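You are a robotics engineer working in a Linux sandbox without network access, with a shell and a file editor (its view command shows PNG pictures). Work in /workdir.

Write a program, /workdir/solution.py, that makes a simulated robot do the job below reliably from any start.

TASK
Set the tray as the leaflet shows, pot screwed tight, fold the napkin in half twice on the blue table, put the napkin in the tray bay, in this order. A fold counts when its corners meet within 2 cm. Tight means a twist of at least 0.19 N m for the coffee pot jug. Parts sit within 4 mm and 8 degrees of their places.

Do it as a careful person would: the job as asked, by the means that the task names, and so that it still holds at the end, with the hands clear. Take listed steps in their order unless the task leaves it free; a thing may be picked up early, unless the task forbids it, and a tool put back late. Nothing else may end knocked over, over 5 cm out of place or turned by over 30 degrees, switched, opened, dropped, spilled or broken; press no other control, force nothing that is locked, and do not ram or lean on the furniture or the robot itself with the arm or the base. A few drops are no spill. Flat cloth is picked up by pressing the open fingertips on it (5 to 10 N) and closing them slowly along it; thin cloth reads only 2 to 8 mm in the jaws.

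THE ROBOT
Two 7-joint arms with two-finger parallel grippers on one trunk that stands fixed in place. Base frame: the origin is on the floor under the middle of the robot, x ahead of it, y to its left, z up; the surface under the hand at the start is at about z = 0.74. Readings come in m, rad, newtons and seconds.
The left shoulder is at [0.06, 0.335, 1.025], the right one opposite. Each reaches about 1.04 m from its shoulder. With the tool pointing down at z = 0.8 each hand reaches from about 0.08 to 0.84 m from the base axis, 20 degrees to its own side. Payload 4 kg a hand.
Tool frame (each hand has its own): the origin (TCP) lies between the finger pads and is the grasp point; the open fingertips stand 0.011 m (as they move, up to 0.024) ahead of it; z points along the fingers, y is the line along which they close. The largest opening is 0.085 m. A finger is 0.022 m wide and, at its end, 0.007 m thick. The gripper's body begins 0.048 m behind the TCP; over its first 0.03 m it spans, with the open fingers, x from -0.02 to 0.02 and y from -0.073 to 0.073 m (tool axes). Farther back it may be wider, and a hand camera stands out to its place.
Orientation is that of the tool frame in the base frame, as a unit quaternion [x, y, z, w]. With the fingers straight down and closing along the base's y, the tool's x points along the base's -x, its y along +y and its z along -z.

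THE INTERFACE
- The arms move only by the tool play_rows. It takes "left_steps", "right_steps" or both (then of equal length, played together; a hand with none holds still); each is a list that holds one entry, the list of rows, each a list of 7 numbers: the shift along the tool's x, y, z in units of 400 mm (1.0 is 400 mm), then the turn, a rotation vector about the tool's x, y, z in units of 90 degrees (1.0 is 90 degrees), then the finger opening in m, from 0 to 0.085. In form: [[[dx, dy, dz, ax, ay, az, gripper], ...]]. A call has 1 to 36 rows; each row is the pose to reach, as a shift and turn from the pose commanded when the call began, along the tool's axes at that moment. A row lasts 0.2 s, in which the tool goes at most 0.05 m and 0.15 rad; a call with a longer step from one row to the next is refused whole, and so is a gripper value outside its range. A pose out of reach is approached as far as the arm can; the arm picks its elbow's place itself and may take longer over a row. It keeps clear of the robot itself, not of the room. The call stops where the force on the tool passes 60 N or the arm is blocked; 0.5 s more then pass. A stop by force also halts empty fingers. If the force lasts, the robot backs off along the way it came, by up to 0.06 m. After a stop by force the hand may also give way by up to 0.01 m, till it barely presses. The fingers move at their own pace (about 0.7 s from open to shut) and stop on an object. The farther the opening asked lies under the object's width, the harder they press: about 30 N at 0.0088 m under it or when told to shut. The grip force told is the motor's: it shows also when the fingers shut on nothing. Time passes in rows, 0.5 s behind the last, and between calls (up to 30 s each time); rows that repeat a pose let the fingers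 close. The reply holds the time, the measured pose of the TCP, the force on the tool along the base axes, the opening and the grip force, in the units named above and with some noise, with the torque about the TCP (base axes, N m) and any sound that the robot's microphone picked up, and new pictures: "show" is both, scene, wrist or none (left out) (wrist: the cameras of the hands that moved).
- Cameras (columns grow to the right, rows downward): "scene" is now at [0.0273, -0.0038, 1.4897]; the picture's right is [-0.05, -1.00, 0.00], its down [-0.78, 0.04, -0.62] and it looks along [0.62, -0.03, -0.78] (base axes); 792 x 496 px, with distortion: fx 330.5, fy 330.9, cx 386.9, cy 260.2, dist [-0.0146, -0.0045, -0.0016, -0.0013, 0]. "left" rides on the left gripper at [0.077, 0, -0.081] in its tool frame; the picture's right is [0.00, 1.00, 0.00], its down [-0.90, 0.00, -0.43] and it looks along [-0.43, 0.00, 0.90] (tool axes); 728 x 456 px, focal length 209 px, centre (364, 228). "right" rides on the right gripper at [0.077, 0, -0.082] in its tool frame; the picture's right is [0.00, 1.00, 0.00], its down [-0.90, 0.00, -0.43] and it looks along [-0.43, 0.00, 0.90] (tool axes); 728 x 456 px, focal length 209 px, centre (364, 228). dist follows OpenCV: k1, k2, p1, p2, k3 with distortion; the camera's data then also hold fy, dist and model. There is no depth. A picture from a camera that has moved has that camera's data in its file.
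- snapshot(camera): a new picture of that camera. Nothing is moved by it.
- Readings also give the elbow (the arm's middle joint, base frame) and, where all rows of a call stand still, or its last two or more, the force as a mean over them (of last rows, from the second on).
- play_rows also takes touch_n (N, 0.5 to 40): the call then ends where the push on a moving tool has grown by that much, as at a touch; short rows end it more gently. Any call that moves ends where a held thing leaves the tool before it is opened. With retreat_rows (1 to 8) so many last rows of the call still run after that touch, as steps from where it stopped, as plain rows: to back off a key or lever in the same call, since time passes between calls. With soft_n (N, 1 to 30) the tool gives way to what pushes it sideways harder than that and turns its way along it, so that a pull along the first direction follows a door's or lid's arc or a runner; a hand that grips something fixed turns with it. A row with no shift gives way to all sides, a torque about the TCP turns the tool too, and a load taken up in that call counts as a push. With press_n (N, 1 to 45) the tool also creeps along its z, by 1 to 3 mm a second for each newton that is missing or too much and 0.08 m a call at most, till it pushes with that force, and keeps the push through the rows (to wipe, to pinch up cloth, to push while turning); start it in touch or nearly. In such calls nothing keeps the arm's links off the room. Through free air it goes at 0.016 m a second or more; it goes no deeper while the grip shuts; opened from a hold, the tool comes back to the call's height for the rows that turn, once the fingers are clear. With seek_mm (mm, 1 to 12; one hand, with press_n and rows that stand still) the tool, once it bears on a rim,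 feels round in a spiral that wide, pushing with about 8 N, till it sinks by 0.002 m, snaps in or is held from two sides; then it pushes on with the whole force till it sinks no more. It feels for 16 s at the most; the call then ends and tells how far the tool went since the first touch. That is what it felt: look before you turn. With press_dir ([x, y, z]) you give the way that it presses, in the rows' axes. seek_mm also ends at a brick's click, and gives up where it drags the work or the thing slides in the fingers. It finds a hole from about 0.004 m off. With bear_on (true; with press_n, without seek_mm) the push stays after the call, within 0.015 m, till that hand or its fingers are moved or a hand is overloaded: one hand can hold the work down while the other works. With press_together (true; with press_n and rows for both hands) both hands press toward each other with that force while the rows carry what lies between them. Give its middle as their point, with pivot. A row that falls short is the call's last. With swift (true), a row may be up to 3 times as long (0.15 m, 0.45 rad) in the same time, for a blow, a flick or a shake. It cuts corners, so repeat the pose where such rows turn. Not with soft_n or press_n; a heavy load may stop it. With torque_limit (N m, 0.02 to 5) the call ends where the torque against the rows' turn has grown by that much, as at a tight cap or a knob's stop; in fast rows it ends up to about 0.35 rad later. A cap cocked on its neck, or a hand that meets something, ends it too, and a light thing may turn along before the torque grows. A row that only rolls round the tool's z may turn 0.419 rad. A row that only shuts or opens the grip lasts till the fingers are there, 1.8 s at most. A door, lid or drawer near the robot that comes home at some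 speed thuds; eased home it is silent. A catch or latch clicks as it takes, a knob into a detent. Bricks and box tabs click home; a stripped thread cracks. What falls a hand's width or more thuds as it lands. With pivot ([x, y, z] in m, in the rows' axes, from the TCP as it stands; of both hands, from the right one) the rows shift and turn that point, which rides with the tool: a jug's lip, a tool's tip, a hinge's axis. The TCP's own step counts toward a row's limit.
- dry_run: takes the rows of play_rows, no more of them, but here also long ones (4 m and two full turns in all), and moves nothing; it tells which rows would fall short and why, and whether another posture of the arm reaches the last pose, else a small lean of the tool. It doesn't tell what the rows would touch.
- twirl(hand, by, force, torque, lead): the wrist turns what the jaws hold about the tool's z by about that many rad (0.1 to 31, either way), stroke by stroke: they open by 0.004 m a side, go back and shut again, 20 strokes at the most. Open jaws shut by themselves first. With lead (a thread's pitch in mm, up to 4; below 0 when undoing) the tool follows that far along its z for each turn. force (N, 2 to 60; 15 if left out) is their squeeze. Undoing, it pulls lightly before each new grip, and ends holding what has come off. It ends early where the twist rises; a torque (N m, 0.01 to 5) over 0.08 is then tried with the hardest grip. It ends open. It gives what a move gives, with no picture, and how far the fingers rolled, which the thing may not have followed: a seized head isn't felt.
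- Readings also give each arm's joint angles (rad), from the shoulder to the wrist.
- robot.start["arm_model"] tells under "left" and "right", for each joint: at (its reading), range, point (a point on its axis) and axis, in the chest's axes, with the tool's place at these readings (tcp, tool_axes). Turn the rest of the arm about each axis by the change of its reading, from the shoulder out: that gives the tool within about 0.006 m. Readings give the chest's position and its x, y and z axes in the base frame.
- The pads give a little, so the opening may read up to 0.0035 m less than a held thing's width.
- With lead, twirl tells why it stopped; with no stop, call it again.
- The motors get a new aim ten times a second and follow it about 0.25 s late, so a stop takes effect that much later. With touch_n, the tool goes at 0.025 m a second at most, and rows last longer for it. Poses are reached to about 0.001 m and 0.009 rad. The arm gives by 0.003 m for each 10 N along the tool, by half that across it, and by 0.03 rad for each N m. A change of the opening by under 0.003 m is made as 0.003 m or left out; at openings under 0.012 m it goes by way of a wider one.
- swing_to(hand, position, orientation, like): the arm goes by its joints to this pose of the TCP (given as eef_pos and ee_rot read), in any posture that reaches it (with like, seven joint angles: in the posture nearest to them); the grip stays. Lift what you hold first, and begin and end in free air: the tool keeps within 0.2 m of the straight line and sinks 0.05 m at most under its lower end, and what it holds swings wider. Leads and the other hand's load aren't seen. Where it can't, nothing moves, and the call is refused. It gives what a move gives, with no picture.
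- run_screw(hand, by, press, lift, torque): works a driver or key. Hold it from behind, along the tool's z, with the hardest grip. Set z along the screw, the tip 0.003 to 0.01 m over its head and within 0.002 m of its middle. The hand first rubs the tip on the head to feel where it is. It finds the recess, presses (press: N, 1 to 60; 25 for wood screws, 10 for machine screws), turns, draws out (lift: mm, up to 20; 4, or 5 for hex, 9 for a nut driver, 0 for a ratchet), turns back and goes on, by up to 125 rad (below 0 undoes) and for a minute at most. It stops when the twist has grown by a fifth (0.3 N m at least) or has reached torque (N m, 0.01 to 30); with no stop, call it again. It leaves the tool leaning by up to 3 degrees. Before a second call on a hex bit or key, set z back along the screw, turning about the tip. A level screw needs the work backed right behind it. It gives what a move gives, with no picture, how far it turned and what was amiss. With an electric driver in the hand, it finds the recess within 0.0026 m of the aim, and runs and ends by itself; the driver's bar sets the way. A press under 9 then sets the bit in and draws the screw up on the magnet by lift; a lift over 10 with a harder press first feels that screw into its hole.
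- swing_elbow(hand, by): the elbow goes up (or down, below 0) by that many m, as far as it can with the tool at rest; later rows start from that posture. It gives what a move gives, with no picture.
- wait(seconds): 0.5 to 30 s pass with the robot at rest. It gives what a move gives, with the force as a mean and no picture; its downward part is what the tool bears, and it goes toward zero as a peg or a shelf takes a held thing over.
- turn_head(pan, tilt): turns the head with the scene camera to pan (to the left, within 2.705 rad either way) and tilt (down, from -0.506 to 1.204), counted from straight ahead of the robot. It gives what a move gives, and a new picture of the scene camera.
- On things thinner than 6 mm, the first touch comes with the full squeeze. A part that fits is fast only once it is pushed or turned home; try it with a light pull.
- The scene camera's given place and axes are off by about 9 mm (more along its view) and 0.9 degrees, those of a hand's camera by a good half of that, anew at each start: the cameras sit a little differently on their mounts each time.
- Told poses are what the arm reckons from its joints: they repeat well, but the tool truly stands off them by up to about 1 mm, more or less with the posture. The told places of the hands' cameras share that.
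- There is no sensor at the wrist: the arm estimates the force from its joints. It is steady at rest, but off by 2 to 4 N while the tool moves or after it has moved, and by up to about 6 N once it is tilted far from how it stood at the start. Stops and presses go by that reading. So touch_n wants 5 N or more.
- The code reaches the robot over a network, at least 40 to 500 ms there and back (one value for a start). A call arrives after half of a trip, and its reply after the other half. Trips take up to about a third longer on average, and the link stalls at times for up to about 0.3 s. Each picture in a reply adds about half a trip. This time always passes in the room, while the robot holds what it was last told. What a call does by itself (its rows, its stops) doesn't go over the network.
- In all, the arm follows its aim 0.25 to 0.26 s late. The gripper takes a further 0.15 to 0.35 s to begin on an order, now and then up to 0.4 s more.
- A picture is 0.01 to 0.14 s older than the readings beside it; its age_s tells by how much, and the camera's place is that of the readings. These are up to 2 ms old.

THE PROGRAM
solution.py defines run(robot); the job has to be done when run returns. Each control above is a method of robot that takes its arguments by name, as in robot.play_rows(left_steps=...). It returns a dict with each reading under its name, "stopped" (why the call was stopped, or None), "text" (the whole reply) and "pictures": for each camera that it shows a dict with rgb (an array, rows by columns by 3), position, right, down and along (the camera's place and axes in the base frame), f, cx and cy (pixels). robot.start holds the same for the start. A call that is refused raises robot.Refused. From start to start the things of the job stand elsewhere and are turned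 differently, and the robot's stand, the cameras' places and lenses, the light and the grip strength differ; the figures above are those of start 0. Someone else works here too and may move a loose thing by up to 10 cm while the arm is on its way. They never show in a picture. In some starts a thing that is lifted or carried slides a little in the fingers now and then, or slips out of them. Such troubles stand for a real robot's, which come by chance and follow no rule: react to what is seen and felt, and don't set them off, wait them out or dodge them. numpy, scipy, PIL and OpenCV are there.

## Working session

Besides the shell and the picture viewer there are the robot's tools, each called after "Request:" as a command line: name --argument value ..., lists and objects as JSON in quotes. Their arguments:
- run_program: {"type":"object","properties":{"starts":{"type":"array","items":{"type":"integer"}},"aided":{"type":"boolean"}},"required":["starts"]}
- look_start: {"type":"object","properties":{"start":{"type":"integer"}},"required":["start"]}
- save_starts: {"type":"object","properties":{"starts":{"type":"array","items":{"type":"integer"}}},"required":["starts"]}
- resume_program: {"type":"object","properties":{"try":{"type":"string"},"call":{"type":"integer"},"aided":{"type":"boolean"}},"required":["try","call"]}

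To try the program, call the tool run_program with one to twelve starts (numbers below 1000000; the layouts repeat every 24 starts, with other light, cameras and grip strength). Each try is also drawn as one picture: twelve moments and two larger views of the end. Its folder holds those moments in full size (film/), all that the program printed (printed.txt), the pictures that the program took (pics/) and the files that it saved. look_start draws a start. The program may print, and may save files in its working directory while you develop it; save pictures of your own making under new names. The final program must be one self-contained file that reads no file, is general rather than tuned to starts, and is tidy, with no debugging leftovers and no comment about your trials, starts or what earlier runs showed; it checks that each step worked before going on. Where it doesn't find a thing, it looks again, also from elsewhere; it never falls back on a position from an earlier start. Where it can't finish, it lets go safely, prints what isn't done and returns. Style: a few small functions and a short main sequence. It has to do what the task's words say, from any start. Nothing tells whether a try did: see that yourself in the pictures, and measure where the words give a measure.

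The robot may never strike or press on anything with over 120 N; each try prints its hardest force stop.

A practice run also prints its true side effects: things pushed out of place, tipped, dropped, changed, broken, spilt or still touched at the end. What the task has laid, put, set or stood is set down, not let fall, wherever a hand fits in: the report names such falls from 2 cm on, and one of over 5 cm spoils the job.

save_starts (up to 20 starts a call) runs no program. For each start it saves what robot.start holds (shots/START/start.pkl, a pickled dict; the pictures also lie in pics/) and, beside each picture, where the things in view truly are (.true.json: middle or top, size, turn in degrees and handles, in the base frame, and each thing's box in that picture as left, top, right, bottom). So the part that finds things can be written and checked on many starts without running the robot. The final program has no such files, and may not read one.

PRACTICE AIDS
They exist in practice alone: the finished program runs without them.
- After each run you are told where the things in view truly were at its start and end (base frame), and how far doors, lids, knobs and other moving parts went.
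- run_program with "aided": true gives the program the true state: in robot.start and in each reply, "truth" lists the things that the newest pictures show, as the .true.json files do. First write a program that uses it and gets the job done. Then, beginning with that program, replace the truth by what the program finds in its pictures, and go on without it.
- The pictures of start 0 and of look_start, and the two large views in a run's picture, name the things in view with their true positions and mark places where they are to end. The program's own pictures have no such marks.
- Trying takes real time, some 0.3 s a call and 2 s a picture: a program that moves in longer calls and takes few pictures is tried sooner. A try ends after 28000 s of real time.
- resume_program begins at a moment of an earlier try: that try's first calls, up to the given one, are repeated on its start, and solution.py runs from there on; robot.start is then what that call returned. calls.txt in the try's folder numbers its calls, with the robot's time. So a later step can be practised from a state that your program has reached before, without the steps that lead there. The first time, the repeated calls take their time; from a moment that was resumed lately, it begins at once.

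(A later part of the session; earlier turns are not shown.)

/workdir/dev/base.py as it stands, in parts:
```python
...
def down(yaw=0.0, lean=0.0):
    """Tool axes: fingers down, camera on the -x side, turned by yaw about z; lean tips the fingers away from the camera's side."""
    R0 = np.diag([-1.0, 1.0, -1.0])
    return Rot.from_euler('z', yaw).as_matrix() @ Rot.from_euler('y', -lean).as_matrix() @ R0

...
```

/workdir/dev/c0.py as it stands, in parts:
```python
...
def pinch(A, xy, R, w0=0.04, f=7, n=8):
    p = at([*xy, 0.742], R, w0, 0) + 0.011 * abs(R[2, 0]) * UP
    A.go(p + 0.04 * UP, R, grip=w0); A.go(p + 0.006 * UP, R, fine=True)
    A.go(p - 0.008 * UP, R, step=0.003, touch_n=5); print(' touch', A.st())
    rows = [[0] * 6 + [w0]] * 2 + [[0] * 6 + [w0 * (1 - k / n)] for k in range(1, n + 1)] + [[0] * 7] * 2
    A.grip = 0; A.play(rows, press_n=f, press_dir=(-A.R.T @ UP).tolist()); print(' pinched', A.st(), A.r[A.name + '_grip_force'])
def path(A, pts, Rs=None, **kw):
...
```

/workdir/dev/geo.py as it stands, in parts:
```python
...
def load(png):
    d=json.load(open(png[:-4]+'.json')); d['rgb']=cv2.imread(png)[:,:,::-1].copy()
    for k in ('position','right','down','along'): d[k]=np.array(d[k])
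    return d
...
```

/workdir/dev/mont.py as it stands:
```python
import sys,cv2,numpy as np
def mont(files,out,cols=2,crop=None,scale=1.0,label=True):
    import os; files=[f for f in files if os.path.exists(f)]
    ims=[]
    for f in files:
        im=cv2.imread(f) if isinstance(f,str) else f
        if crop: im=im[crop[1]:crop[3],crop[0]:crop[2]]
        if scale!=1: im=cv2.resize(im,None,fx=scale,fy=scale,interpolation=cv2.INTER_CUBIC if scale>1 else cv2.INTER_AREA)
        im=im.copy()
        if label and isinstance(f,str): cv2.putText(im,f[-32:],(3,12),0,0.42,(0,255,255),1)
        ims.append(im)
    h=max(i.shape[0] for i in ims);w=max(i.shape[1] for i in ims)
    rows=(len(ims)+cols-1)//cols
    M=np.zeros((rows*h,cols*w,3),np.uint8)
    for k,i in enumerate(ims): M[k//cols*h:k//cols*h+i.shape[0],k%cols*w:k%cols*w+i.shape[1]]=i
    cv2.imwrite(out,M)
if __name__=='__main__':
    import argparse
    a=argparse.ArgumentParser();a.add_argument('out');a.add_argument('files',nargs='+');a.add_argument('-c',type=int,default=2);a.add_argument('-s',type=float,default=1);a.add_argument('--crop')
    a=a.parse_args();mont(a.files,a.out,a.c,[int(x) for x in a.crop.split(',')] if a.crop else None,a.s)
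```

View /workdir/v/m.png

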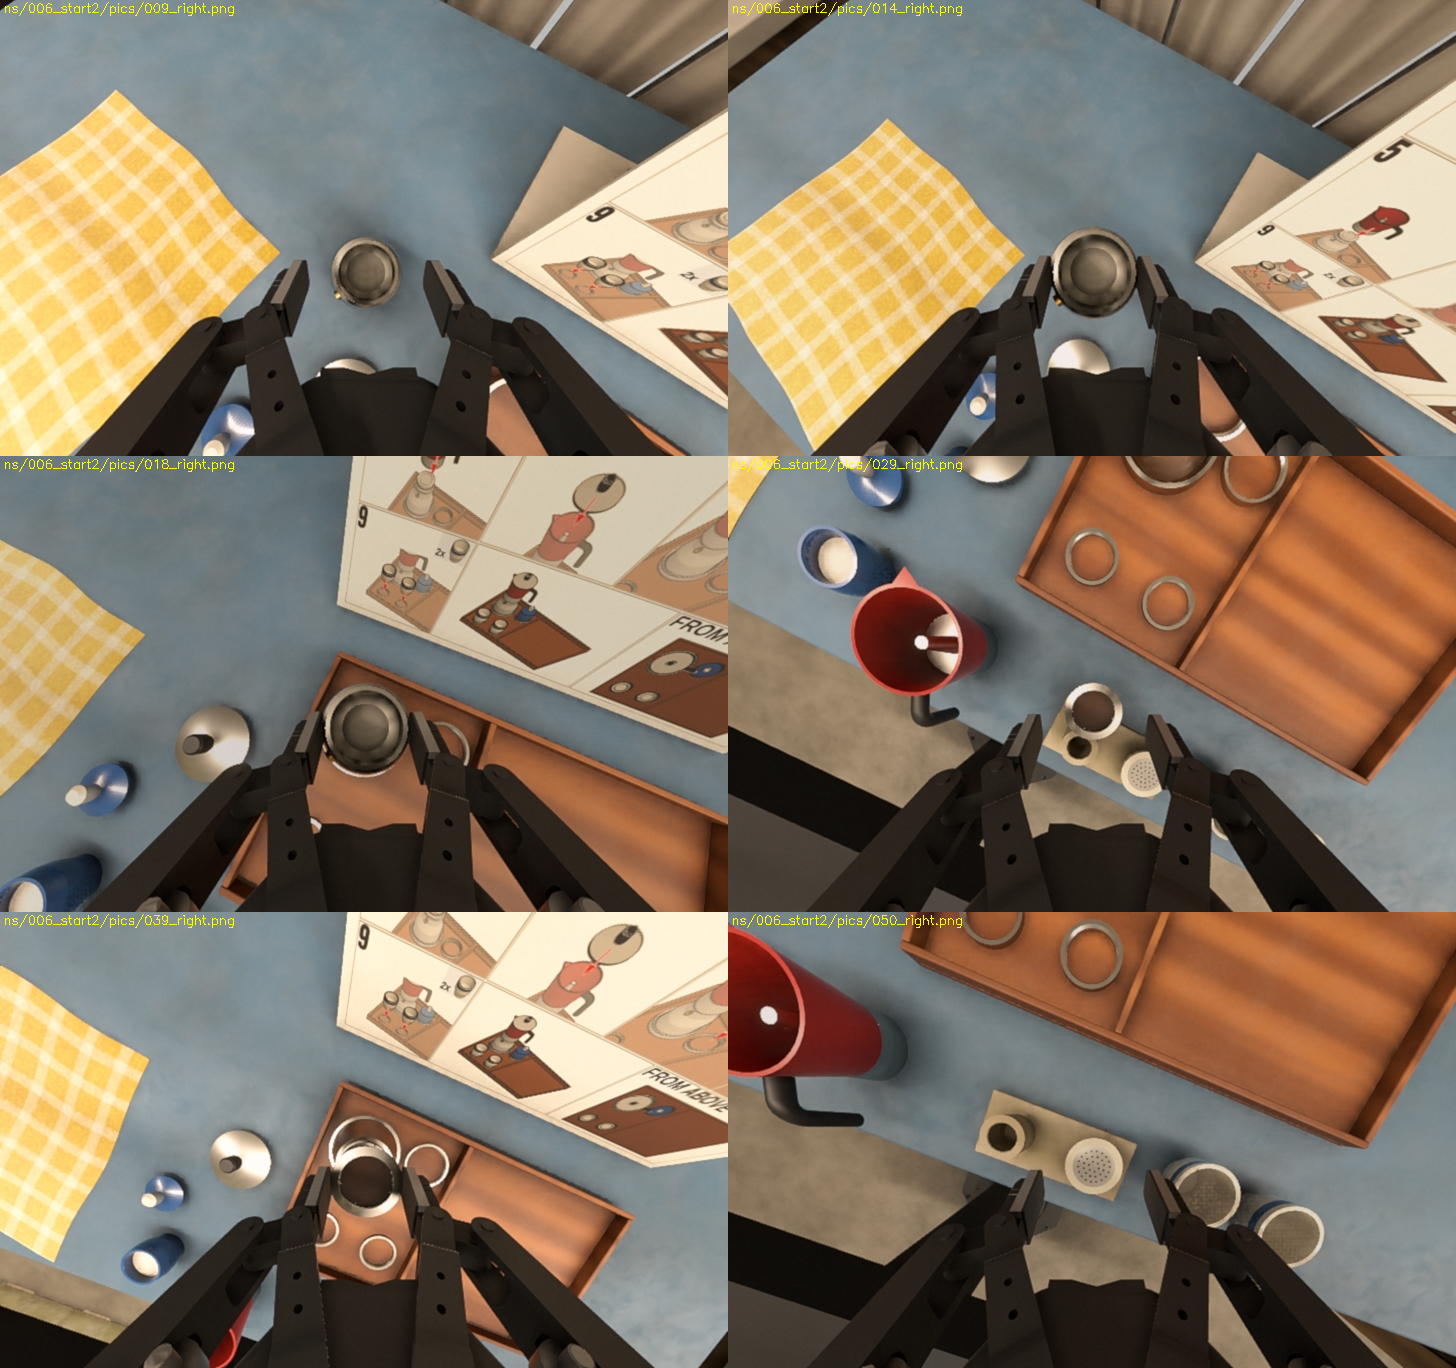

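```bash
cd /workdir; cat dev/meas.py | head -40; ls runs/00[34]_start0/pics/*right.png | tr '\n' ' '; python - <<'E'
import json
for t in json.load(open('shots/0/pics/000_scene.true.json'))['things']: print(t['name'],t.get('centre'),t.get('yaw'),end='; ')
E
```

```text
import sys; sys.path.insert(0,'dev')
from geo import *; from mont import mont
cal=np.load('v/cal0r.npy')
def grid(im,hu,hv,res,step,off=(0,0),sv=1):
    im=im.copy(); o=im.copy()
    for a in np.arange(-200,200,step):
        x=int(round((a/1e3+hu)/res)); y=int(round((a/1e3+hv)/res))
        cv2.line(o,(x,0),(x,9999),(0,255,0),1); cv2.line(o,(0,y),(9999,y),(0,255,0),1)
    im=cv2.addWeighted(im,0.75,o,0.25,0)
    for a in np.arange(-200,200,step*2):
        x=int(round((a/1e3+hu)/res)); y=int(round((a/1e3+hv)/res))
        cv2.putText(im,str(a+off[0]),(x-8,10),0,0.38,(255,255,0),1); cv2.putText(im,str(sv*a+off[1]),(0,y+4),0,0.38,(255,255,0),1)
    return im[:,:,::-1]
def side(png,c,h=0.04,hu=0.045,zc=0.035,cal=cal,res=0.00018):
    d=load(png); p,_=cam(d,cal); v=np.r_[c[0]-p[0],c[1]-p[1],0]; v/=np.linalg.norm(v); u=np.array([v[1],-v[0],0])
    return grid(plane(d,[c[0],c[1],0.74+zc],u,[0,0,-1],hu,h,res,cal),hu,h,res,5,(0,int(zc*1e3)),-1)
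def top(png,c,z,h=0.045,cal=cal,res=0.00018):
    d=load(png); return grid(plane(d,[c[0],c[1],z],[0,-1,0],[-1,0,0],h,h,res,cal),h,h,res,5)
if __name__=='__main__':
    R='runs/004_start0/pics/'; Q='runs/003_start0/pics/'
    mont([side(R+'028_right.png',(.522,-.329)),side(R+'031_right.png',(.53,-.155)),side(R+'031_right.png',(.53,-.225)),side(R+'039_right.png',(.537,.089)),
      side(R+'035_right.png',(.532,-.05),0.045,zc=0.04),side(R+'039_right.png',(.626,.066)),side(R+'035_right.png',(.706,.012)),side(Q+'043_right.png',(.812,.027))],'v/a.png',4)
runs/003_start0/pics/000_right.png runs/003_start0/pics/005_right.png runs/003_start0/pics/008_right.png runs/003_start0/pics/012_right.png runs/003_start0/pics/015_right.png runs/003_start0/pics/019_right.png runs/003_start0/pics/022_right.png runs/003_start0/pics/025_right.png runs/003_start0/pics/029_right.png runs/003_start0/pics/033_right.png runs/003_start0/pics/036_right.png runs/003_start0/pics/040_right.png runs/003_start0/pics/043_right.png runs/003_start0/pics/047_right.png runs/003_start0/pics/050_right.png runs/004_start0/pics/000_right.png runs/004_start0/pics/008_right.png runs/004_start0/pics/011_right.png runs/004_start0/pics/015_right.png runs/004_start0/pics/019_right.png runs/004_start0/pics/028_right.png runs/004_start0/pics/031_right.png runs/004_start0/pics/035_right.png runs/004_start0/pics/039_right.png coffee pot boiler [0.812, 0.027, 0.772] -70.0; coffee funnel [0.53, -0.155, 0.779] -90.0; filter gasket [0.53, -0.225, 0.762] -90.0; coffee pot lid [0.706, 0.012, 0.757] -91.0; demitasse [0.522, -0.329, 0.762] 122.0; demitasse [0.596, -0.519, 0.762] -87.0; blue sugar bowl [0.537, 0.089, 0.758] -120.0; sugar bowl lid [0.626, 0.066, 0.755] -86.0; coffee pot jug [0.532, -0.05, 0.775] 90.0; napkin [0.713, 0.273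, 0.74] None; blue table None -90.0; tray bay None -90.0; funnel rest [0.53, -0.19, 0.759] -90.0; coffee tray [0.72, -0.25, 0.75] -90.0; 
```

```bash
cd /workdir; python dev/meas.py; python -c "
import cv2;i=cv2.imread('v/a.png');print(i.shape)"
```

```text
(528, 1880, 3)Traceback (most recent call last):
  File "/workdir/dev/meas.py", line 21, in <module>
    mont([side(R+'028_right.png',(.522,-.329)),side(R+'031_right.png',(.53,-.155)),side(R+'031_right.png',(.53,-.225)),side(R+'039_right.png',(.537,.089)),
    ~~~~^^^^^^^^^^^^^^^^^^^^^^^^^^^^^^^^^^^^^^^^^^^^^^^^^^^^^^^^^^^^^^^^^^^^^^^^^^^^^^^^^^^^^^^^^^^^^^^^^^^^^^^^^^^^^^^^^^^^^^^^^^^^^^^^^^^^^^^^^^^^^^^^^^^
      side(R+'035_right.png',(.532,-.05),0.045,zc=0.04),side(R+'039_right.png',(.626,.066)),side(R+'035_right.png',(.706,.012)),side(Q+'043_right.png',(.812,.027))],'v/a.png',4)
      ^^^^^^^^^^^^^^^^^^^^^^^^^^^^^^^^^^^^^^^^^^^^^^^^^^^^^^^^^^^^^^^^^^^^^^^^^^^^^^^^^^^^^^^^^^^^^^^^^^^^^^^^^^^^^^^^^^^^^^^^^^^^^^^^^^^^^^^^^^^^^^^^^^^^^^^^^^^^^^^^^^^^^^^^^^^
  File "/workdir/dev/mont.py", line 3, in mont
    import os; files=[f for f in files if os.path.exists(f)]
                                          ~~~~~~~~~~~~~~^^^
  File "<frozen genericpath>", line 19, in exists
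TypeError: only integer scalar arrays can be converted to a scalar index
```

View /workdir/v/a.png

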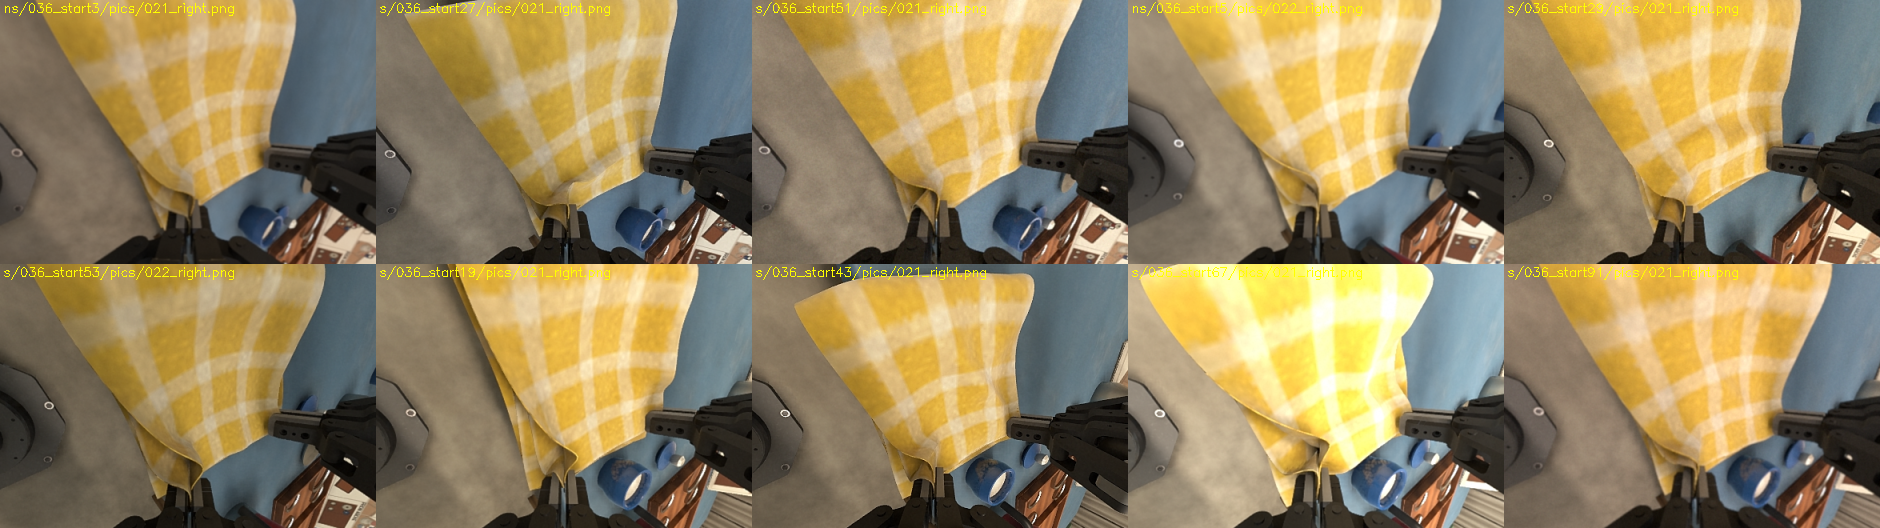

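```bash
cd /workdir; sed -i 's/if os.path.exists(f)\]/if not isinstance(f,str) or os.path.exists(f)]/' dev/mont.py; rm -f v/a.png v/m.png; python dev/meas.py && echo ok
```

```text
ok
```

View /workdir/v/a.png

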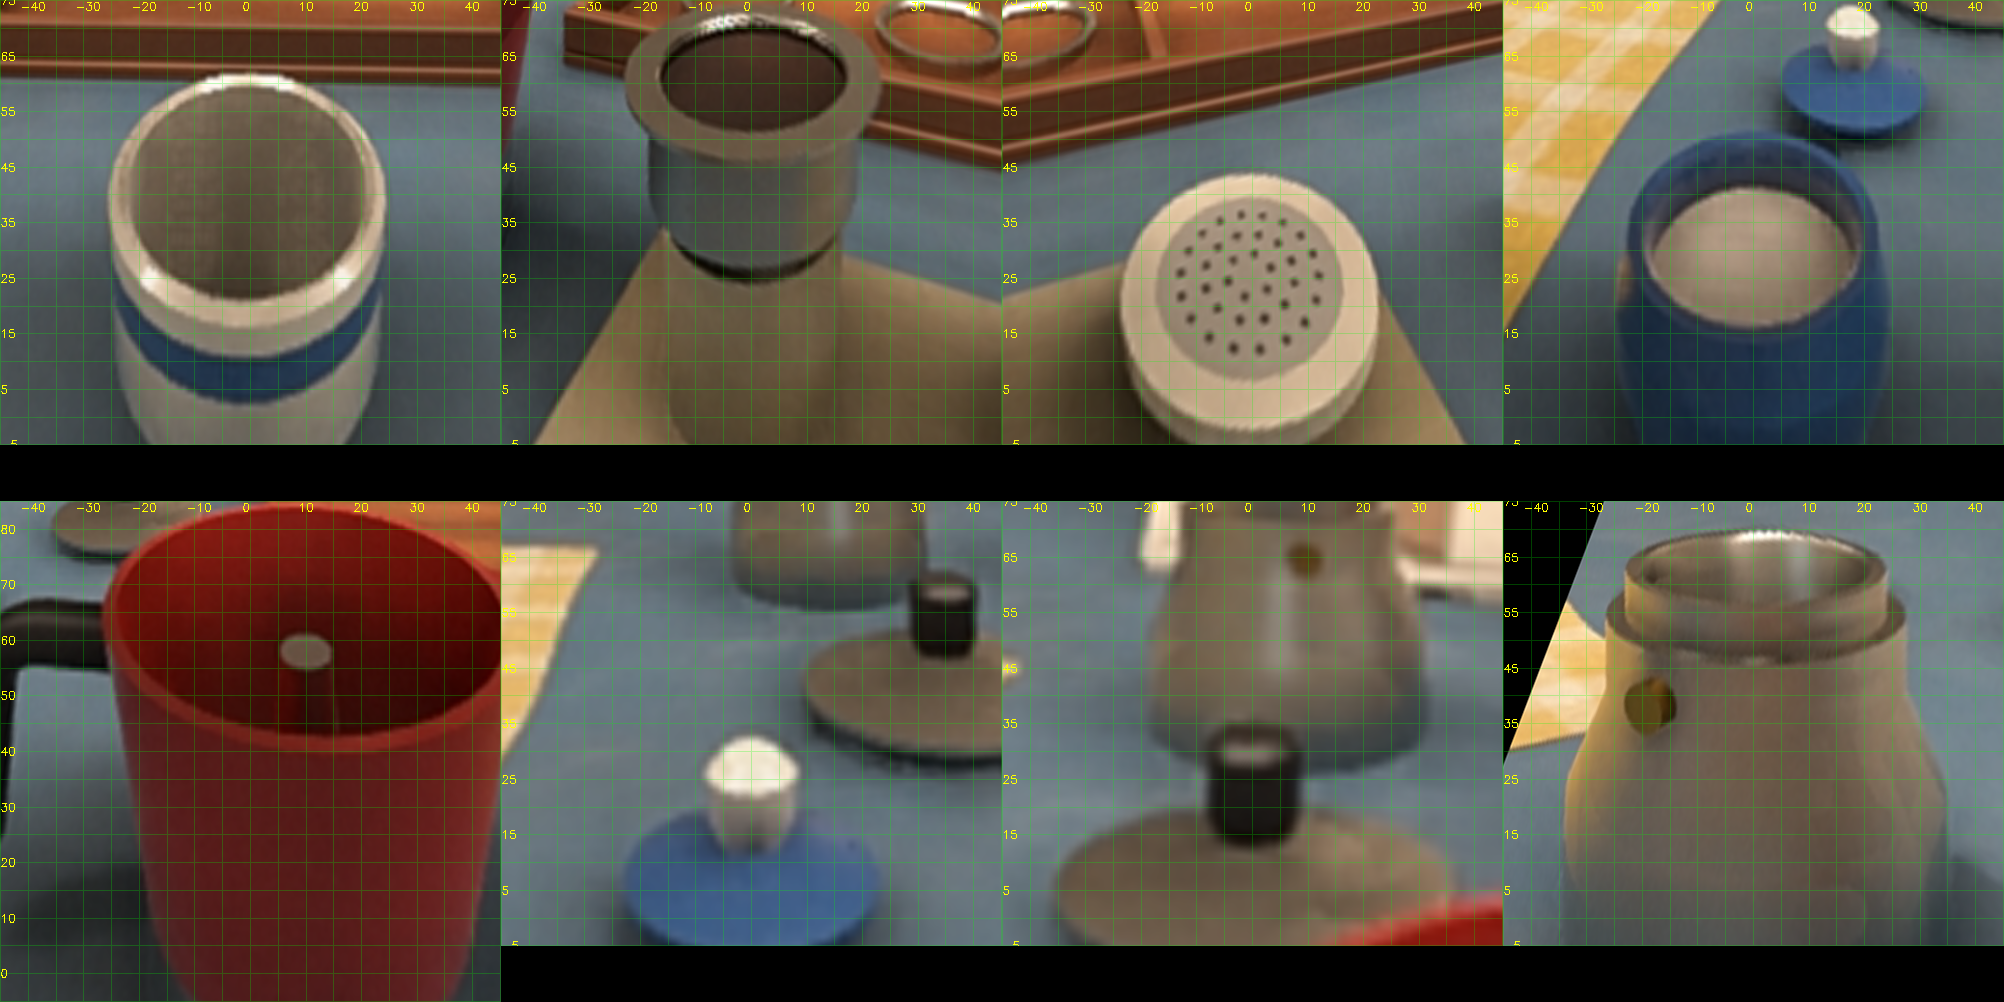

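```bash
mkdir -p /workdir/src; cd /workdir; cat > src/a_base.py <<'E'
"""Sets the coffee tray, folds the napkin twice and lays it in the tray's bay.

Lengths are in metres and angles in radians, in the robot's base frame.
"""
from collections import namedtuple

import cv2
import numpy as np
from scipy import ndimage
from scipy.optimize import least_squares
from scipy.spatial.transform import Rotation

X, Y, UP = np.eye(3)
TABLE = 0.74
OPEN = 0.085


class Failed(Exception):
    """A step could not be done."""


# ---------------------------------------------------------------- geometry

def norm(v):
    return np.linalg.norm(v, axis=-1)


def unit(v):
    return v / norm(v)[..., None]


def level(p, z=0.0):
    """The point above or below p at the height z."""
    return np.array([p[0], p[1], z])


def toward(angle):
    """The level unit vector (or vectors) with this bearing."""
    return np.stack([np.cos(angle), np.sin(angle), 0.0 * angle], -1)


def bearing(v):
    return np.arctan2(v[1], v[0])


def wrap(angle, period=2 * np.pi):
    return (angle + period / 2) % period - period / 2


def turn(vector):
    return Rotation.from_rotvec(vector).as_matrix()


def turn_between(a, b):
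    return Rotation.from_matrix(b @ a.T).as_rotvec()


def frame(camera, lean):
    """Tool axes: fingers down with the camera toward `camera`, then tipped toward `lean` by its length."""
    x = unit(level(camera))
    return turn(np.cross(lean, UP)) @ np.column_stack([x, np.cross(x, UP), -UP])


def facing(heading, lean):
    """Tool axes with the camera on top and the fingers tipped toward the heading."""
    return frame(toward(heading), lean * toward(heading))


def tip_reach(opening):
    """How far the fingertips stand ahead of the TCP."""
    return np.sqrt(0.057 ** 2 - max(opening / 2 - 0.0063, 0) ** 2) - 0.033


# ---------------------------------------------------------------- arms

class Arm:
    """One arm with its latest readings: p and R are the tool's place and axes."""

    def __init__(self, robot, name):
        self.robot, self.name = robot, name
        self.side = 1 if name == "left" else -1
        self.shoulder = np.array([0.06, 0.335 * self.side, 1.025])
        self.mount = np.zeros(6)
        self.grip = OPEN
        self.read(robot.start)

    def read(self, reply):
        self.p = np.array(reply[self.name + "_eef_pos"])
        self.R = Rotation.from_quat(reply[self.name + "_ee_rot"]).as_matrix()
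        self.width = reply[self.name + "_gripper_width"]
        self.force = np.array(reply[self.name + "_wrist_force"])
        self.torque = np.array(reply[self.name + "_torque"])
        return reply

    @property
    def tip(self):
        return self.p + self.R[:, 2] * tip_reach(self.width)

    def row(self, p, R, grip):
        shift, spin = self.R.T @ (p - self.p), self.R.T @ turn_between(self.R, R)
        return [*(shift / 0.4).tolist(), *(spin / (np.pi / 2)).tolist(), float(grip)]

    def reaches(self, p, R):
        wrist = p - 0.31 * R[:, 2]
        return 0.29 < norm(wrist - self.shoulder) < 0.722 and wrist[0] > 0.27

    def go(self, p=None, R=None, grip=None, **options):
        pose = (self.p if p is None else p, self.R if R is None else R, self.grip if grip is None else grip)
        return move({self: [pose]}, **options)

    def swing(self, p, R, like):
        """Goes by the joints to a pose in free air, in the posture nearest to `like`."""
        for _ in range(4):
            try:
                return self.read(self.robot.swing_to(hand=self.name, position=p.tolist(), like=like,
                                                     orientation=Rotation.from_matrix(R).as_quat().tolist()))
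            except self.robot.Refused:
                self.go(self.p + 0.02 * UP, turn(0.3 * self.side * UP) @ self.R)
        raise Failed(f"the {self.name} arm finds no way to its next pose")


def move(paths, step=0.04, swivel=0.13, **options):
    """Plays a list of (place, axes, opening) for each arm, together. True unless it was stopped."""
    arms, poses = list(paths), [[(arm.p, arm.R, arm.grip) for arm in paths]]
    for goals in zip(*paths.values()):
        legs = [(p, q - p, R, turn_between(R, S), grip) for (p, R, _), (q, S, grip) in zip(poses[-1], goals)]
        count = 1 + int(max(max(norm(shift) / step, norm(spin) / swivel) for _, shift, _, spin, _ in legs))
        for share in np.arange(1, count + 1) / count:
            poses.append([(p + shift * share, turn(spin * share) @ R, grip) for p, shift, R, spin, grip in legs])
    for first in range(1, len(poses), 36):
        batch = poses[first:first + 36]
        rows = {arm.name + "_steps": [[arm.row(*pose[i]) for pose in batch]] for i, arm in enumerate(arms)}
        reply = arms[0].robot.play_rows(**rows, **options)
        for arm, pose in zip(arms, batch[-1]):
            arm.read(reply)
            arm.grip = pose[2]
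        short = max(norm(arm.p - pose[0]) for arm, pose in zip(arms, batch[-1])) > 0.008
        if reply["stopped"] or (short and "press_n" not in options):
            return False
    return True


E
cat > src/c_tray.py <<'E'
# ---------------------------------------------------------------- planning

def hand_points(opening):
    """Points that fill the gripper, its camera and the wrist, in the tool frame."""
    pad, tip = opening * 500, tip_reach(opening) * 1000
    boxes = [(-11, 11, pad, pad + 7, tip - 6, tip), (-11, 11, pad, pad + 13, tip - 37, tip - 6),
             (-17, 17, pad, pad + 32, -48, tip - 37), (-20, 20, 0, pad / 3 + 61, -78, -48),
             (-55, 92, 0, 25, -110, -78), (-38, 38, 0, 60, -110, -78), (-45, 85, 0, 45, -180, -150)]
    grids = [np.meshgrid(*(np.linspace(a, b, 2 + int((b - a) / 16)) for a, b in zip(box[::2], box[1::2])))
             for box in boxes]
    half = np.concatenate([np.reshape(grid, (3, -1)).T for grid in grids]) / 1000
    return np.concatenate([half, half * [1, -1, 1]])


def clearance(points, posts):
    """The least gap between points and upright posts (x, y, radius, top), up to 0.015."""
    across = norm(points[:, None, :2] - posts[:, :2]) - posts[:, 2]
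    return min(0.015, np.maximum(across, points[:, None, 2] - posts[:, 3]).min())


def grip_pose(kind, foot, heading, lean):
    """The tool's pose when it holds a part whose foot is at `foot`."""
    R = facing(heading, lean)
    height = kind.low + 0.008 * np.cos(lean) + 0.011 * np.sin(lean)
    return foot + height * UP - R[:, 2] * (tip_reach(kind.width) - 0.008), R


def rate_grip(arm, kind, foot, heading, lean, posts, gap):
    """How good a grip is: in reach also when raised, clear of other things, and not far from straight ahead."""
    p, R = grip_pose(kind, foot, heading, lean)
    if not (arm.reaches(p, R) and arm.reaches(p + 0.05 * UP, R)):
        return -1.0
    room = clearance(p + hand_points(min(OPEN, kind.width + gap)) @ R.T, posts)
    return room - 0.002 * abs(heading - bearing(foot - arm.shoulder))


def clear_of_handle(heading, handle):
    """Whether jaws that close across the heading miss the jug's handle and spout."""
    return handle is None or abs(wrap(handle - heading, np.pi)) < 0.9


def plan_grips(arm, part, goal, posts):
    """The lean, and the headings for picking up and for setting down, that leave the most room."""
    plans = []
    for lean in np.arange(part.kind.lean, 1.05, 0.1):
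        pick = max((rate_grip(arm, part.kind, part.foot, h, lean, posts, 0.02), h)
                   for h in HEADINGS if clear_of_handle(h, part.handle))
        put = max((rate_grip(arm, part.kind, goal, h, lean, posts, 0.012), h) for h in HEADINGS)
        plans.append((pick[0] + put[0] + min(pick[0], put[0]) - 0.012 * lean, lean, pick[1], put[1]))
    if max(plans)[0] < -0.5:
        raise Failed(f"the {part.kind.name} is out of reach")
    return max(plans)[1:]


def travel(arm, p, R, grip, posts, load=np.zeros((0, 3))):
    """Takes the hand and its load (points in the tool frame) to a pose, by the lowest way that is clear."""
    body = np.concatenate([hand_points(max(arm.width, grip)), load])
    spin, ways = turn_between(arm.R, R), []
    for aside in (0, 0.06, -0.06, 0.12, -0.12):
        via = (arm.p + p) / 2 + aside * toward(bearing(p - arm.p) + np.pi / 2)
        height = 0.0
        for share in np.linspace(0, 1, 17):
            place = np.array([np.interp(share, [0, 0.5, 1], c) for c in zip(arm.p, via, p)]) * [1, 1, 0]
            points = place + body @ (turn(spin * share) @ arm.R).T
            over = norm(points[:, None, :2] - posts[:, :2]) < posts[:, 2] + 0.012
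            height = max(height, (np.where(over, posts[:, 3], TABLE) - points[:, 2:]).max() + 0.015)
        middle = (level(via, max(height, (arm.p[2] + p[2]) / 2)), turn(spin / 2) @ arm.R)
        ways.append((height + 0.15 * abs(aside) + (not arm.reaches(*middle)), height, aside, middle))
    _, height, _, middle = min(ways)
    path = [(level(arm.p, max(height, arm.p[2])), arm.R), middle, (level(p, max(height, p[2])), R), (p, R)]
    return move({arm: [(*pose, grip) for pose in path]})


# ---------------------------------------------------------------- setting the tray

def pick_up(arm, table, part, goal):
    """Grips the part where it is seen just before. Returns the lean and the heading for setting it down."""
    kind = part.kind
    for _ in range(5):
        lean, heading, put_heading = plan_grips(arm, part, goal, table.posts(part))
        p, R = grip_pose(kind, part.foot, heading, lean)
        travel(arm, p + 0.05 * UP, R, min(OPEN, kind.width + 0.02), table.posts())
        if table.find(arm, part) > 0.012:
            continue
        p, R = grip_pose(kind, part.foot, heading, lean)
        arm.go(p + 0.02 * UP, R, step=0.015)
        if arm.go(p, R, step=0.006, touch_n=8):
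            arm.go(grip=kind.width - kind.squeeze)
            log('grip', kind.name, 'lean', lean, 'h', heading, put_heading, 'w', arm.width - kind.width)
            if abs(arm.width - kind.width + 0.001) < 0.004:
                return lean, put_heading
        arm.go(grip=min(OPEN, kind.width + 0.02))
        arm.go(arm.p + 0.05 * UP)
    raise Failed(f"the {kind.name} could not be gripped")


def lower(arm, p, R):
    """Lowers the held part till it touches. Returns how far above p that was."""
    arm.go(p + 0.009 * UP, R, step=0.01, touch_n=8)
    arm.go(p - 0.004 * UP, R, step=0.0025, touch_n=5)
    return arm.p[2] - p[2]


def release(arm, kind):
    opening = min(OPEN, kind.width + 0.012)
    move({arm: [(arm.p, arm.R, opening), (arm.p + 0.05 * UP, arm.R, opening)]}, step=0.02)


def set_part(arm, table, part, seat):
    """Brings a part to its seat, a function that gives the place of its foot, and checks that it sits there."""
    kind = part.kind
    for _ in range(4):
        lean, heading = pick_up(arm, table, part, seat())
        if part.handle is not None:
            part.handle += heading - bearing(arm.R[:, 0])
        load = (part.foot + kind.radius * toward(np.arange(12) * np.pi / 6) - arm.p) @ arm.R
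        p, R = grip_pose(kind, seat(), heading, lean)
        travel(arm, p + 0.025 * UP, R, arm.grip, table.posts(part), load)
        offset = table.find_held(arm, part)
        high = lower(arm, arm.p + seat() - part.foot, arm.R)
        log('down', kind.name, 'high', high, 'F', arm.force)
        release(arm, kind)
        part.foot = seat()
        table.find(arm, part)
        log('off', kind.name, part.foot - seat())
        if norm(part.foot - seat()) < 0.003:
            return
    raise Failed(f"the {kind.name} is not in its place")


def stroke_range(arm, jug, posts):
    """The least lean at which the hand can sweep about a right angle around the jug, and the ends of that sweep."""
    ahead = bearing(jug.foot - arm.shoulder)
    for lean in np.arange(0, 0.75, 0.05):
        sweep = 0.0
        while sweep < 1.2 and all(arm.reaches(p + 0.025 * UP, R) for p, R in (
                grip_pose(jug.kind, jug.foot, ahead + side * (sweep + 0.05), lean) for side in (1, -1))):
            sweep += 0.05
        if sweep > 0.85:
            return lean, ahead - sweep, ahead + sweep
    raise Failed("the pot is out of reach")


def spin_jug(arm, jug, angle, posts, sink=0.0, deep=0.0, **options):
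    """Turns the jug about its axis by an angle, stroke by stroke, gripping between its handle and spout."""
    lean, least, most = stroke_range(arm, jug, posts)
    way = np.sign(angle)
    start, stop = (least, most) if way > 0 else (most, least)

    def at(heading, rise, grip):
        return (*grip_pose(jug.kind, jug.foot + rise * UP, heading, lean), grip)

    while abs(angle) > 0.02:
        heading = next(h for h in np.linspace(start, stop, 50) if clear_of_handle(h, jug.handle))
        by = way * min(abs(angle), abs(stop - heading))
        back = [at(h, 0.025, OPEN) for h in np.linspace(bearing(arm.R[:, 0]), heading, 12)]
        move({arm: back + [at(heading, -deep, OPEN)]}, step=0.03)
        arm.go(grip=0.0 if deep else jug.kind.width - jug.kind.squeeze)
        w = arm.width
        if deep:
            arm.go(press_n=options['press_n'], press_dir=(-UP @ arm.R).tolist())
            options['press_dir'] = (-UP @ arm.R).tolist()
            log('pressed', arm.force, arm.torque, arm.p - at(heading, -deep, 0)[0], arm.width)
            deep = at(heading, 0, 0)[0][2] - arm.p[2]
        shares = np.linspace(0, 1, 2 + int(abs(by) / (0.06 if deep else 0.125)))[1:]
        ok = move({arm: [at(heading + by * s, sink * by * s - deep, arm.grip) for s in shares]}, **options)
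        log('stroke', lean, heading, by, ok, 'w', w, 'F', arm.force, 'T', arm.torque)
        jug.handle, jug.foot, angle = jug.handle + by, jug.foot + sink * by * UP, angle - by
        move({arm: [(arm.p, arm.R, OPEN), (arm.p + (0.025 + deep) * UP, arm.R, OPEN)]}, step=0.03)


def screw_jug(arm, table, jug):
    posts = table.posts(jug)
    spin_jug(arm, jug, -4 * np.pi + 0.3, posts, sink=0.003 / (2 * np.pi))
    table.find(arm, jug)
    spin_jug(arm, jug, -0.85, posts, deep=DEEP, press_n=PRESS)
    table.find(arm, jug)


def point_handle(arm, table, jug, direction):
    lean, least, most = stroke_range(arm, jug, table.posts(jug))
    travel(arm, *grip_pose(jug.kind, jug.foot + 0.05 * UP, (least + most) / 2, lean), OPEN, table.posts())
    table.find(arm, jug)
    spin_jug(arm, jug, wrap(direction - jug.handle), table.posts(jug))
    table.find(arm, jug)


def set_tray(arm, table):
    boiler, funnel, gasket, jug, pot_lid, bowl, bowl_lid, cup, other_cup = table.parts
    set_part(arm, table, boiler, lambda: table.ring(0))
    set_part(arm, table, funnel, lambda: boiler.foot + 0.016 * UP)
    set_part(arm, table, gasket, lambda: boiler.foot + 0.0645 * UP)
    set_part(arm, table, jug, lambda: boiler.foot + 0.064 * UP)
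    screw_jug(arm, table, jug)
    point_handle(arm, table, jug, 0.0)
    set_part(arm, table, pot_lid, lambda: jug.foot + 0.066 * UP)
    set_part(arm, table, bowl, lambda: table.ring(1))
    set_part(arm, table, bowl_lid, lambda: bowl.foot + 0.032 * UP)
    set_part(arm, table, cup, lambda: table.ring(2))
    set_part(arm, table, other_cup, lambda: table.ring(3))
    point_handle(arm, table, jug, -np.pi / 2)


E
cat > src/b_kinds.py <<'E'
# ---------------------------------------------------------------- the things

# radius and height of a part; width, height of the pads' lowest corner, squeeze and least lean of its grip
Kind = namedtuple("Kind", "name radius height width low squeeze lean")
KINDS = [
    Kind("boiler", 0.036, 0.064, 0.054, 0.0435, 0.010, 0.3),
    Kind("funnel", 0.023, 0.049, 0.046, 0.042, 0.005, 0.2),
    Kind("gasket", 0.023, 0.006, 0.046, 0.001, 0.005, 0.2),
    Kind("jug", 0.037, 0.070, 0.073, 0.055, 0.010, 0.2),
    Kind("pot lid", 0.036, 0.034, 0.016, 0.019, 0.010, 0.2),
    Kind("sugar bowl", 0.025, 0.036, 0.050, 0.012, 0.006, 0.3),
    Kind("bowl lid", 0.023, 0.030, 0.016, 0.017, 0.008, 0.3),
    Kind("cup", 0.025, 0.044, 0.049, 0.028, 0.006, 0.3),
]
RINGS = np.array([[0.054, 0.139, 0], [0.068, 0.063, 0], [-0.0615, 0.148, 0], [-0.0615, 0.068, 0]])
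TRAY_FLOOR = 0.7455
HEADINGS = np.radians(np.arange(-110, 111, 10))
SURVEY = [
    [(0.45, 0.45, 1.00, 0.3, 0.25), (0.45, -0.50, 1.00, -0.3, 0.25)],
    [(0.45, 0.35, 1.00, -0.9, 0.1), (0.45, -0.15, 1.00, 0.0, 0.2)],
    [(0.62, 0.42, 0.98, 0.0, 0.5), (0.62, -0.05, 0.98, 0.9, 0.45)],
    [(0.62, 0.25, 0.98, -0.7, 0.45), (0.64, -0.28, 0.95, 0.0, 0.5)],
    [(0.50, 0.45, 0.97, 0.8, 0.2), (0.58, -0.33, 0.97, -0.8, 0.1)],
]
POSTURE = [-0.3, 0.8, -1.0, 1.5, 0.8, 1.0, -0.7]


class Part:
    def __init__(self, kind, foot, handle=None):
        self.kind, self.foot, self.handle = kind, foot, handle


E
cat > src/x_aided.py <<'E'
import json
DEEP, PRESS = 0.022, 18
TRUE = dict(zip([k.name for k in KINDS], ['coffee pot boiler', 'coffee funnel', 'filter gasket', 'coffee pot jug', 'coffee pot lid', 'blue sugar bowl', 'sugar bowl lid', 'demitasse']))
REC = []
def log(*a): print(*[('[' + ' '.join(f'{v * (1e3 if abs(x).max() < 0.2 and i and a[i - 1] not in ("T", "F") else 1):.2f}'.rstrip('0') for v in x) + ']') if isinstance(x, np.ndarray) else f'{x:.4f}'.rstrip('0') if isinstance(x, float) else x for i, x in enumerate(a)])
_move = move
def move(paths, **kw):
    ok = _move(paths, **kw)
    if not ok and 'touch_n' not in kw: print('NOT OK', [(a.name, np.round(a.p - p[-1][0], 3)) for a, p in paths.items()], LAST['r']['stopped'], [np.round(LAST['r'][a.name + '_joint angles'], 2) for a in paths])
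    return ok
LAST = {}
_read = Arm.read
def read(s, r): LAST['r'] = r; return _read(s, r)
Arm.read = read
def snap(arm, tag):
    r = arm.robot.snapshot(camera=arm.name); REC.append(dict(tag=tag, cam=arm.name, position=list(map(float, r['pictures'][arm.name]['position'])), p=arm.p.tolist(), R=arm.R.tolist(), w=arm.width, truth=r['truth']))
    json.dump(REC, open('rec.json', 'w')); return r['truth']
def tfoot(t):
    p = level(t['centre'], t['centre'][2] - t['size'][2] / 2)
    return p - 0.010 * toward(np.radians(t['yaw'])) if 'jug' in t['name'] else p
class Table:
    def __init__(s, left, right):
        s.parts, T = [], []
        for k, views in enumerate(SURVEY):
            poses = [(np.array(v[:3]), facing(*v[3:]), OPEN) for v in views]
            if k == 0:
                for a, p in zip((left, right), poses): a.swing(*p[:2], POSTURE)
            else: move({left: poses[:1], right: poses[1:]})
            T += snap(left, 'survey') + snap(right, 'survey')
        left.go(np.array([0.42, 0.55, 1.0]), facing(0.3, 0.1))
        for kind in KINDS:
            for t in T:
                if t['name'] == TRUE[kind.name] and not any(p.kind is kind and norm(p.foot - tfoot(t)) < 0.03 for p in s.parts): s.parts.append(Part(kind, tfoot(t), np.radians(t['yaw']) if kind.name == 'jug' else None))
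        g = lambda n: [t for t in T if t['name'] == n][0]
        s.tray = level(g('coffee tray')['centre'], TRAY_FLOOR); t = g('funnel rest'); c, u = level(t['centre']), toward(np.radians(t['yaw']))
        s.fixed = [[*(c - 0.035 * u)[:2], 0.018, 0.779]]
        t = g('coffee tray leaflet'); c, u = level(t['centre']), toward(np.radians(t['yaw'])); n = np.cross(UP, u); print('leaflet', np.round(c - s.tray, 3), t['yaw'])
        s.fixed += [[*(c + a * u + b * n)[:2], 0.03, z] for a in np.linspace(-0.18, 0.18, 10) for b, z in ((-0.065, 0.88), (-0.02, 1.005))]
        s.rim = [[*(s.tray + [a, b, 0])[:2], 0.012, 0.76] for a in (-0.112, 0.112) for b in np.linspace(-0.19, 0.19, 12)] + [[*(s.tray + [a, b, 0])[:2], 0.012, 0.76] for b in (-0.192, 0.192, 0.027) for a in np.linspace(-0.1, 0.1, 7)]
    def ring(s, k): return s.tray + RINGS[k]
    def posts(s, but=None):
        P = list(s.fixed) + s.rim
        for p in s.parts:
            if p is but or (but is not None and norm((p.foot - but.foot)[:2]) < 0.01): continue
            P.append([*p.foot[:2], p.kind.radius, p.foot[2] + p.kind.height])
            if p.handle is not None: P += [[*(p.foot + r * toward(p.handle))[:2], 0.009, p.foot[2] + 0.068] for r in (-0.038, 0.045, 0.058)]
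        return np.array(P)
    def find(s, arm, part, tag='find'):
        T = snap(arm, tag + ' ' + part.kind.name)
        for t in T:
            if t['name'] == 'coffee tray': s.tray = level(t['centre'], TRAY_FLOOR)
        c = [t for t in T if t['name'] == TRUE[part.kind.name]]
        if not c: print('not seen', part.kind.name); return 0
        t = min(c, key=lambda t: norm(tfoot(t) - part.foot)); d = norm(tfoot(t) - part.foot); part.foot = tfoot(t)
        if part.handle is not None:
            print('  handle', round(np.degrees(wrap(part.handle))), t['yaw'], 'boiler', [u['yaw'] for u in T if 'boiler' in u['name']], 'z', part.foot[2].round(4)); part.handle = np.radians(t['yaw'])
        if t.get('tilt'): print('  tilt', part.kind.name, t['tilt'])
        if d > 0.012 and tag == 'find': print('MOVED', part.kind.name, round(d, 3))
        return d
    def find_held(s, arm, part):
        lean = np.arccos(-arm.R[2, 2]); p, _ = grip_pose(part.kind, np.zeros(3), bearing(arm.R[:, 0]), lean); part.foot = want = arm.p - p
        s.find(arm, part, 'held'); log('held', part.kind.name, part.foot - want, 'w', arm.width - part.kind.width)
def run(robot):
    left, right = Arm(robot, 'left'), Arm(robot, 'right')
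    table = Table(left, right)
    try: set_tray(right, table)
    except Failed as e: print('FAILED', e)
    right.go(right.p + 0.03 * UP - 0.1 * X); snap(right, 'end')
E
cat src/a_base.py src/b_kinds.py src/c_tray.py src/x_aided.py > solution.py; python -c "import solution"
```

```text
(no output)
```

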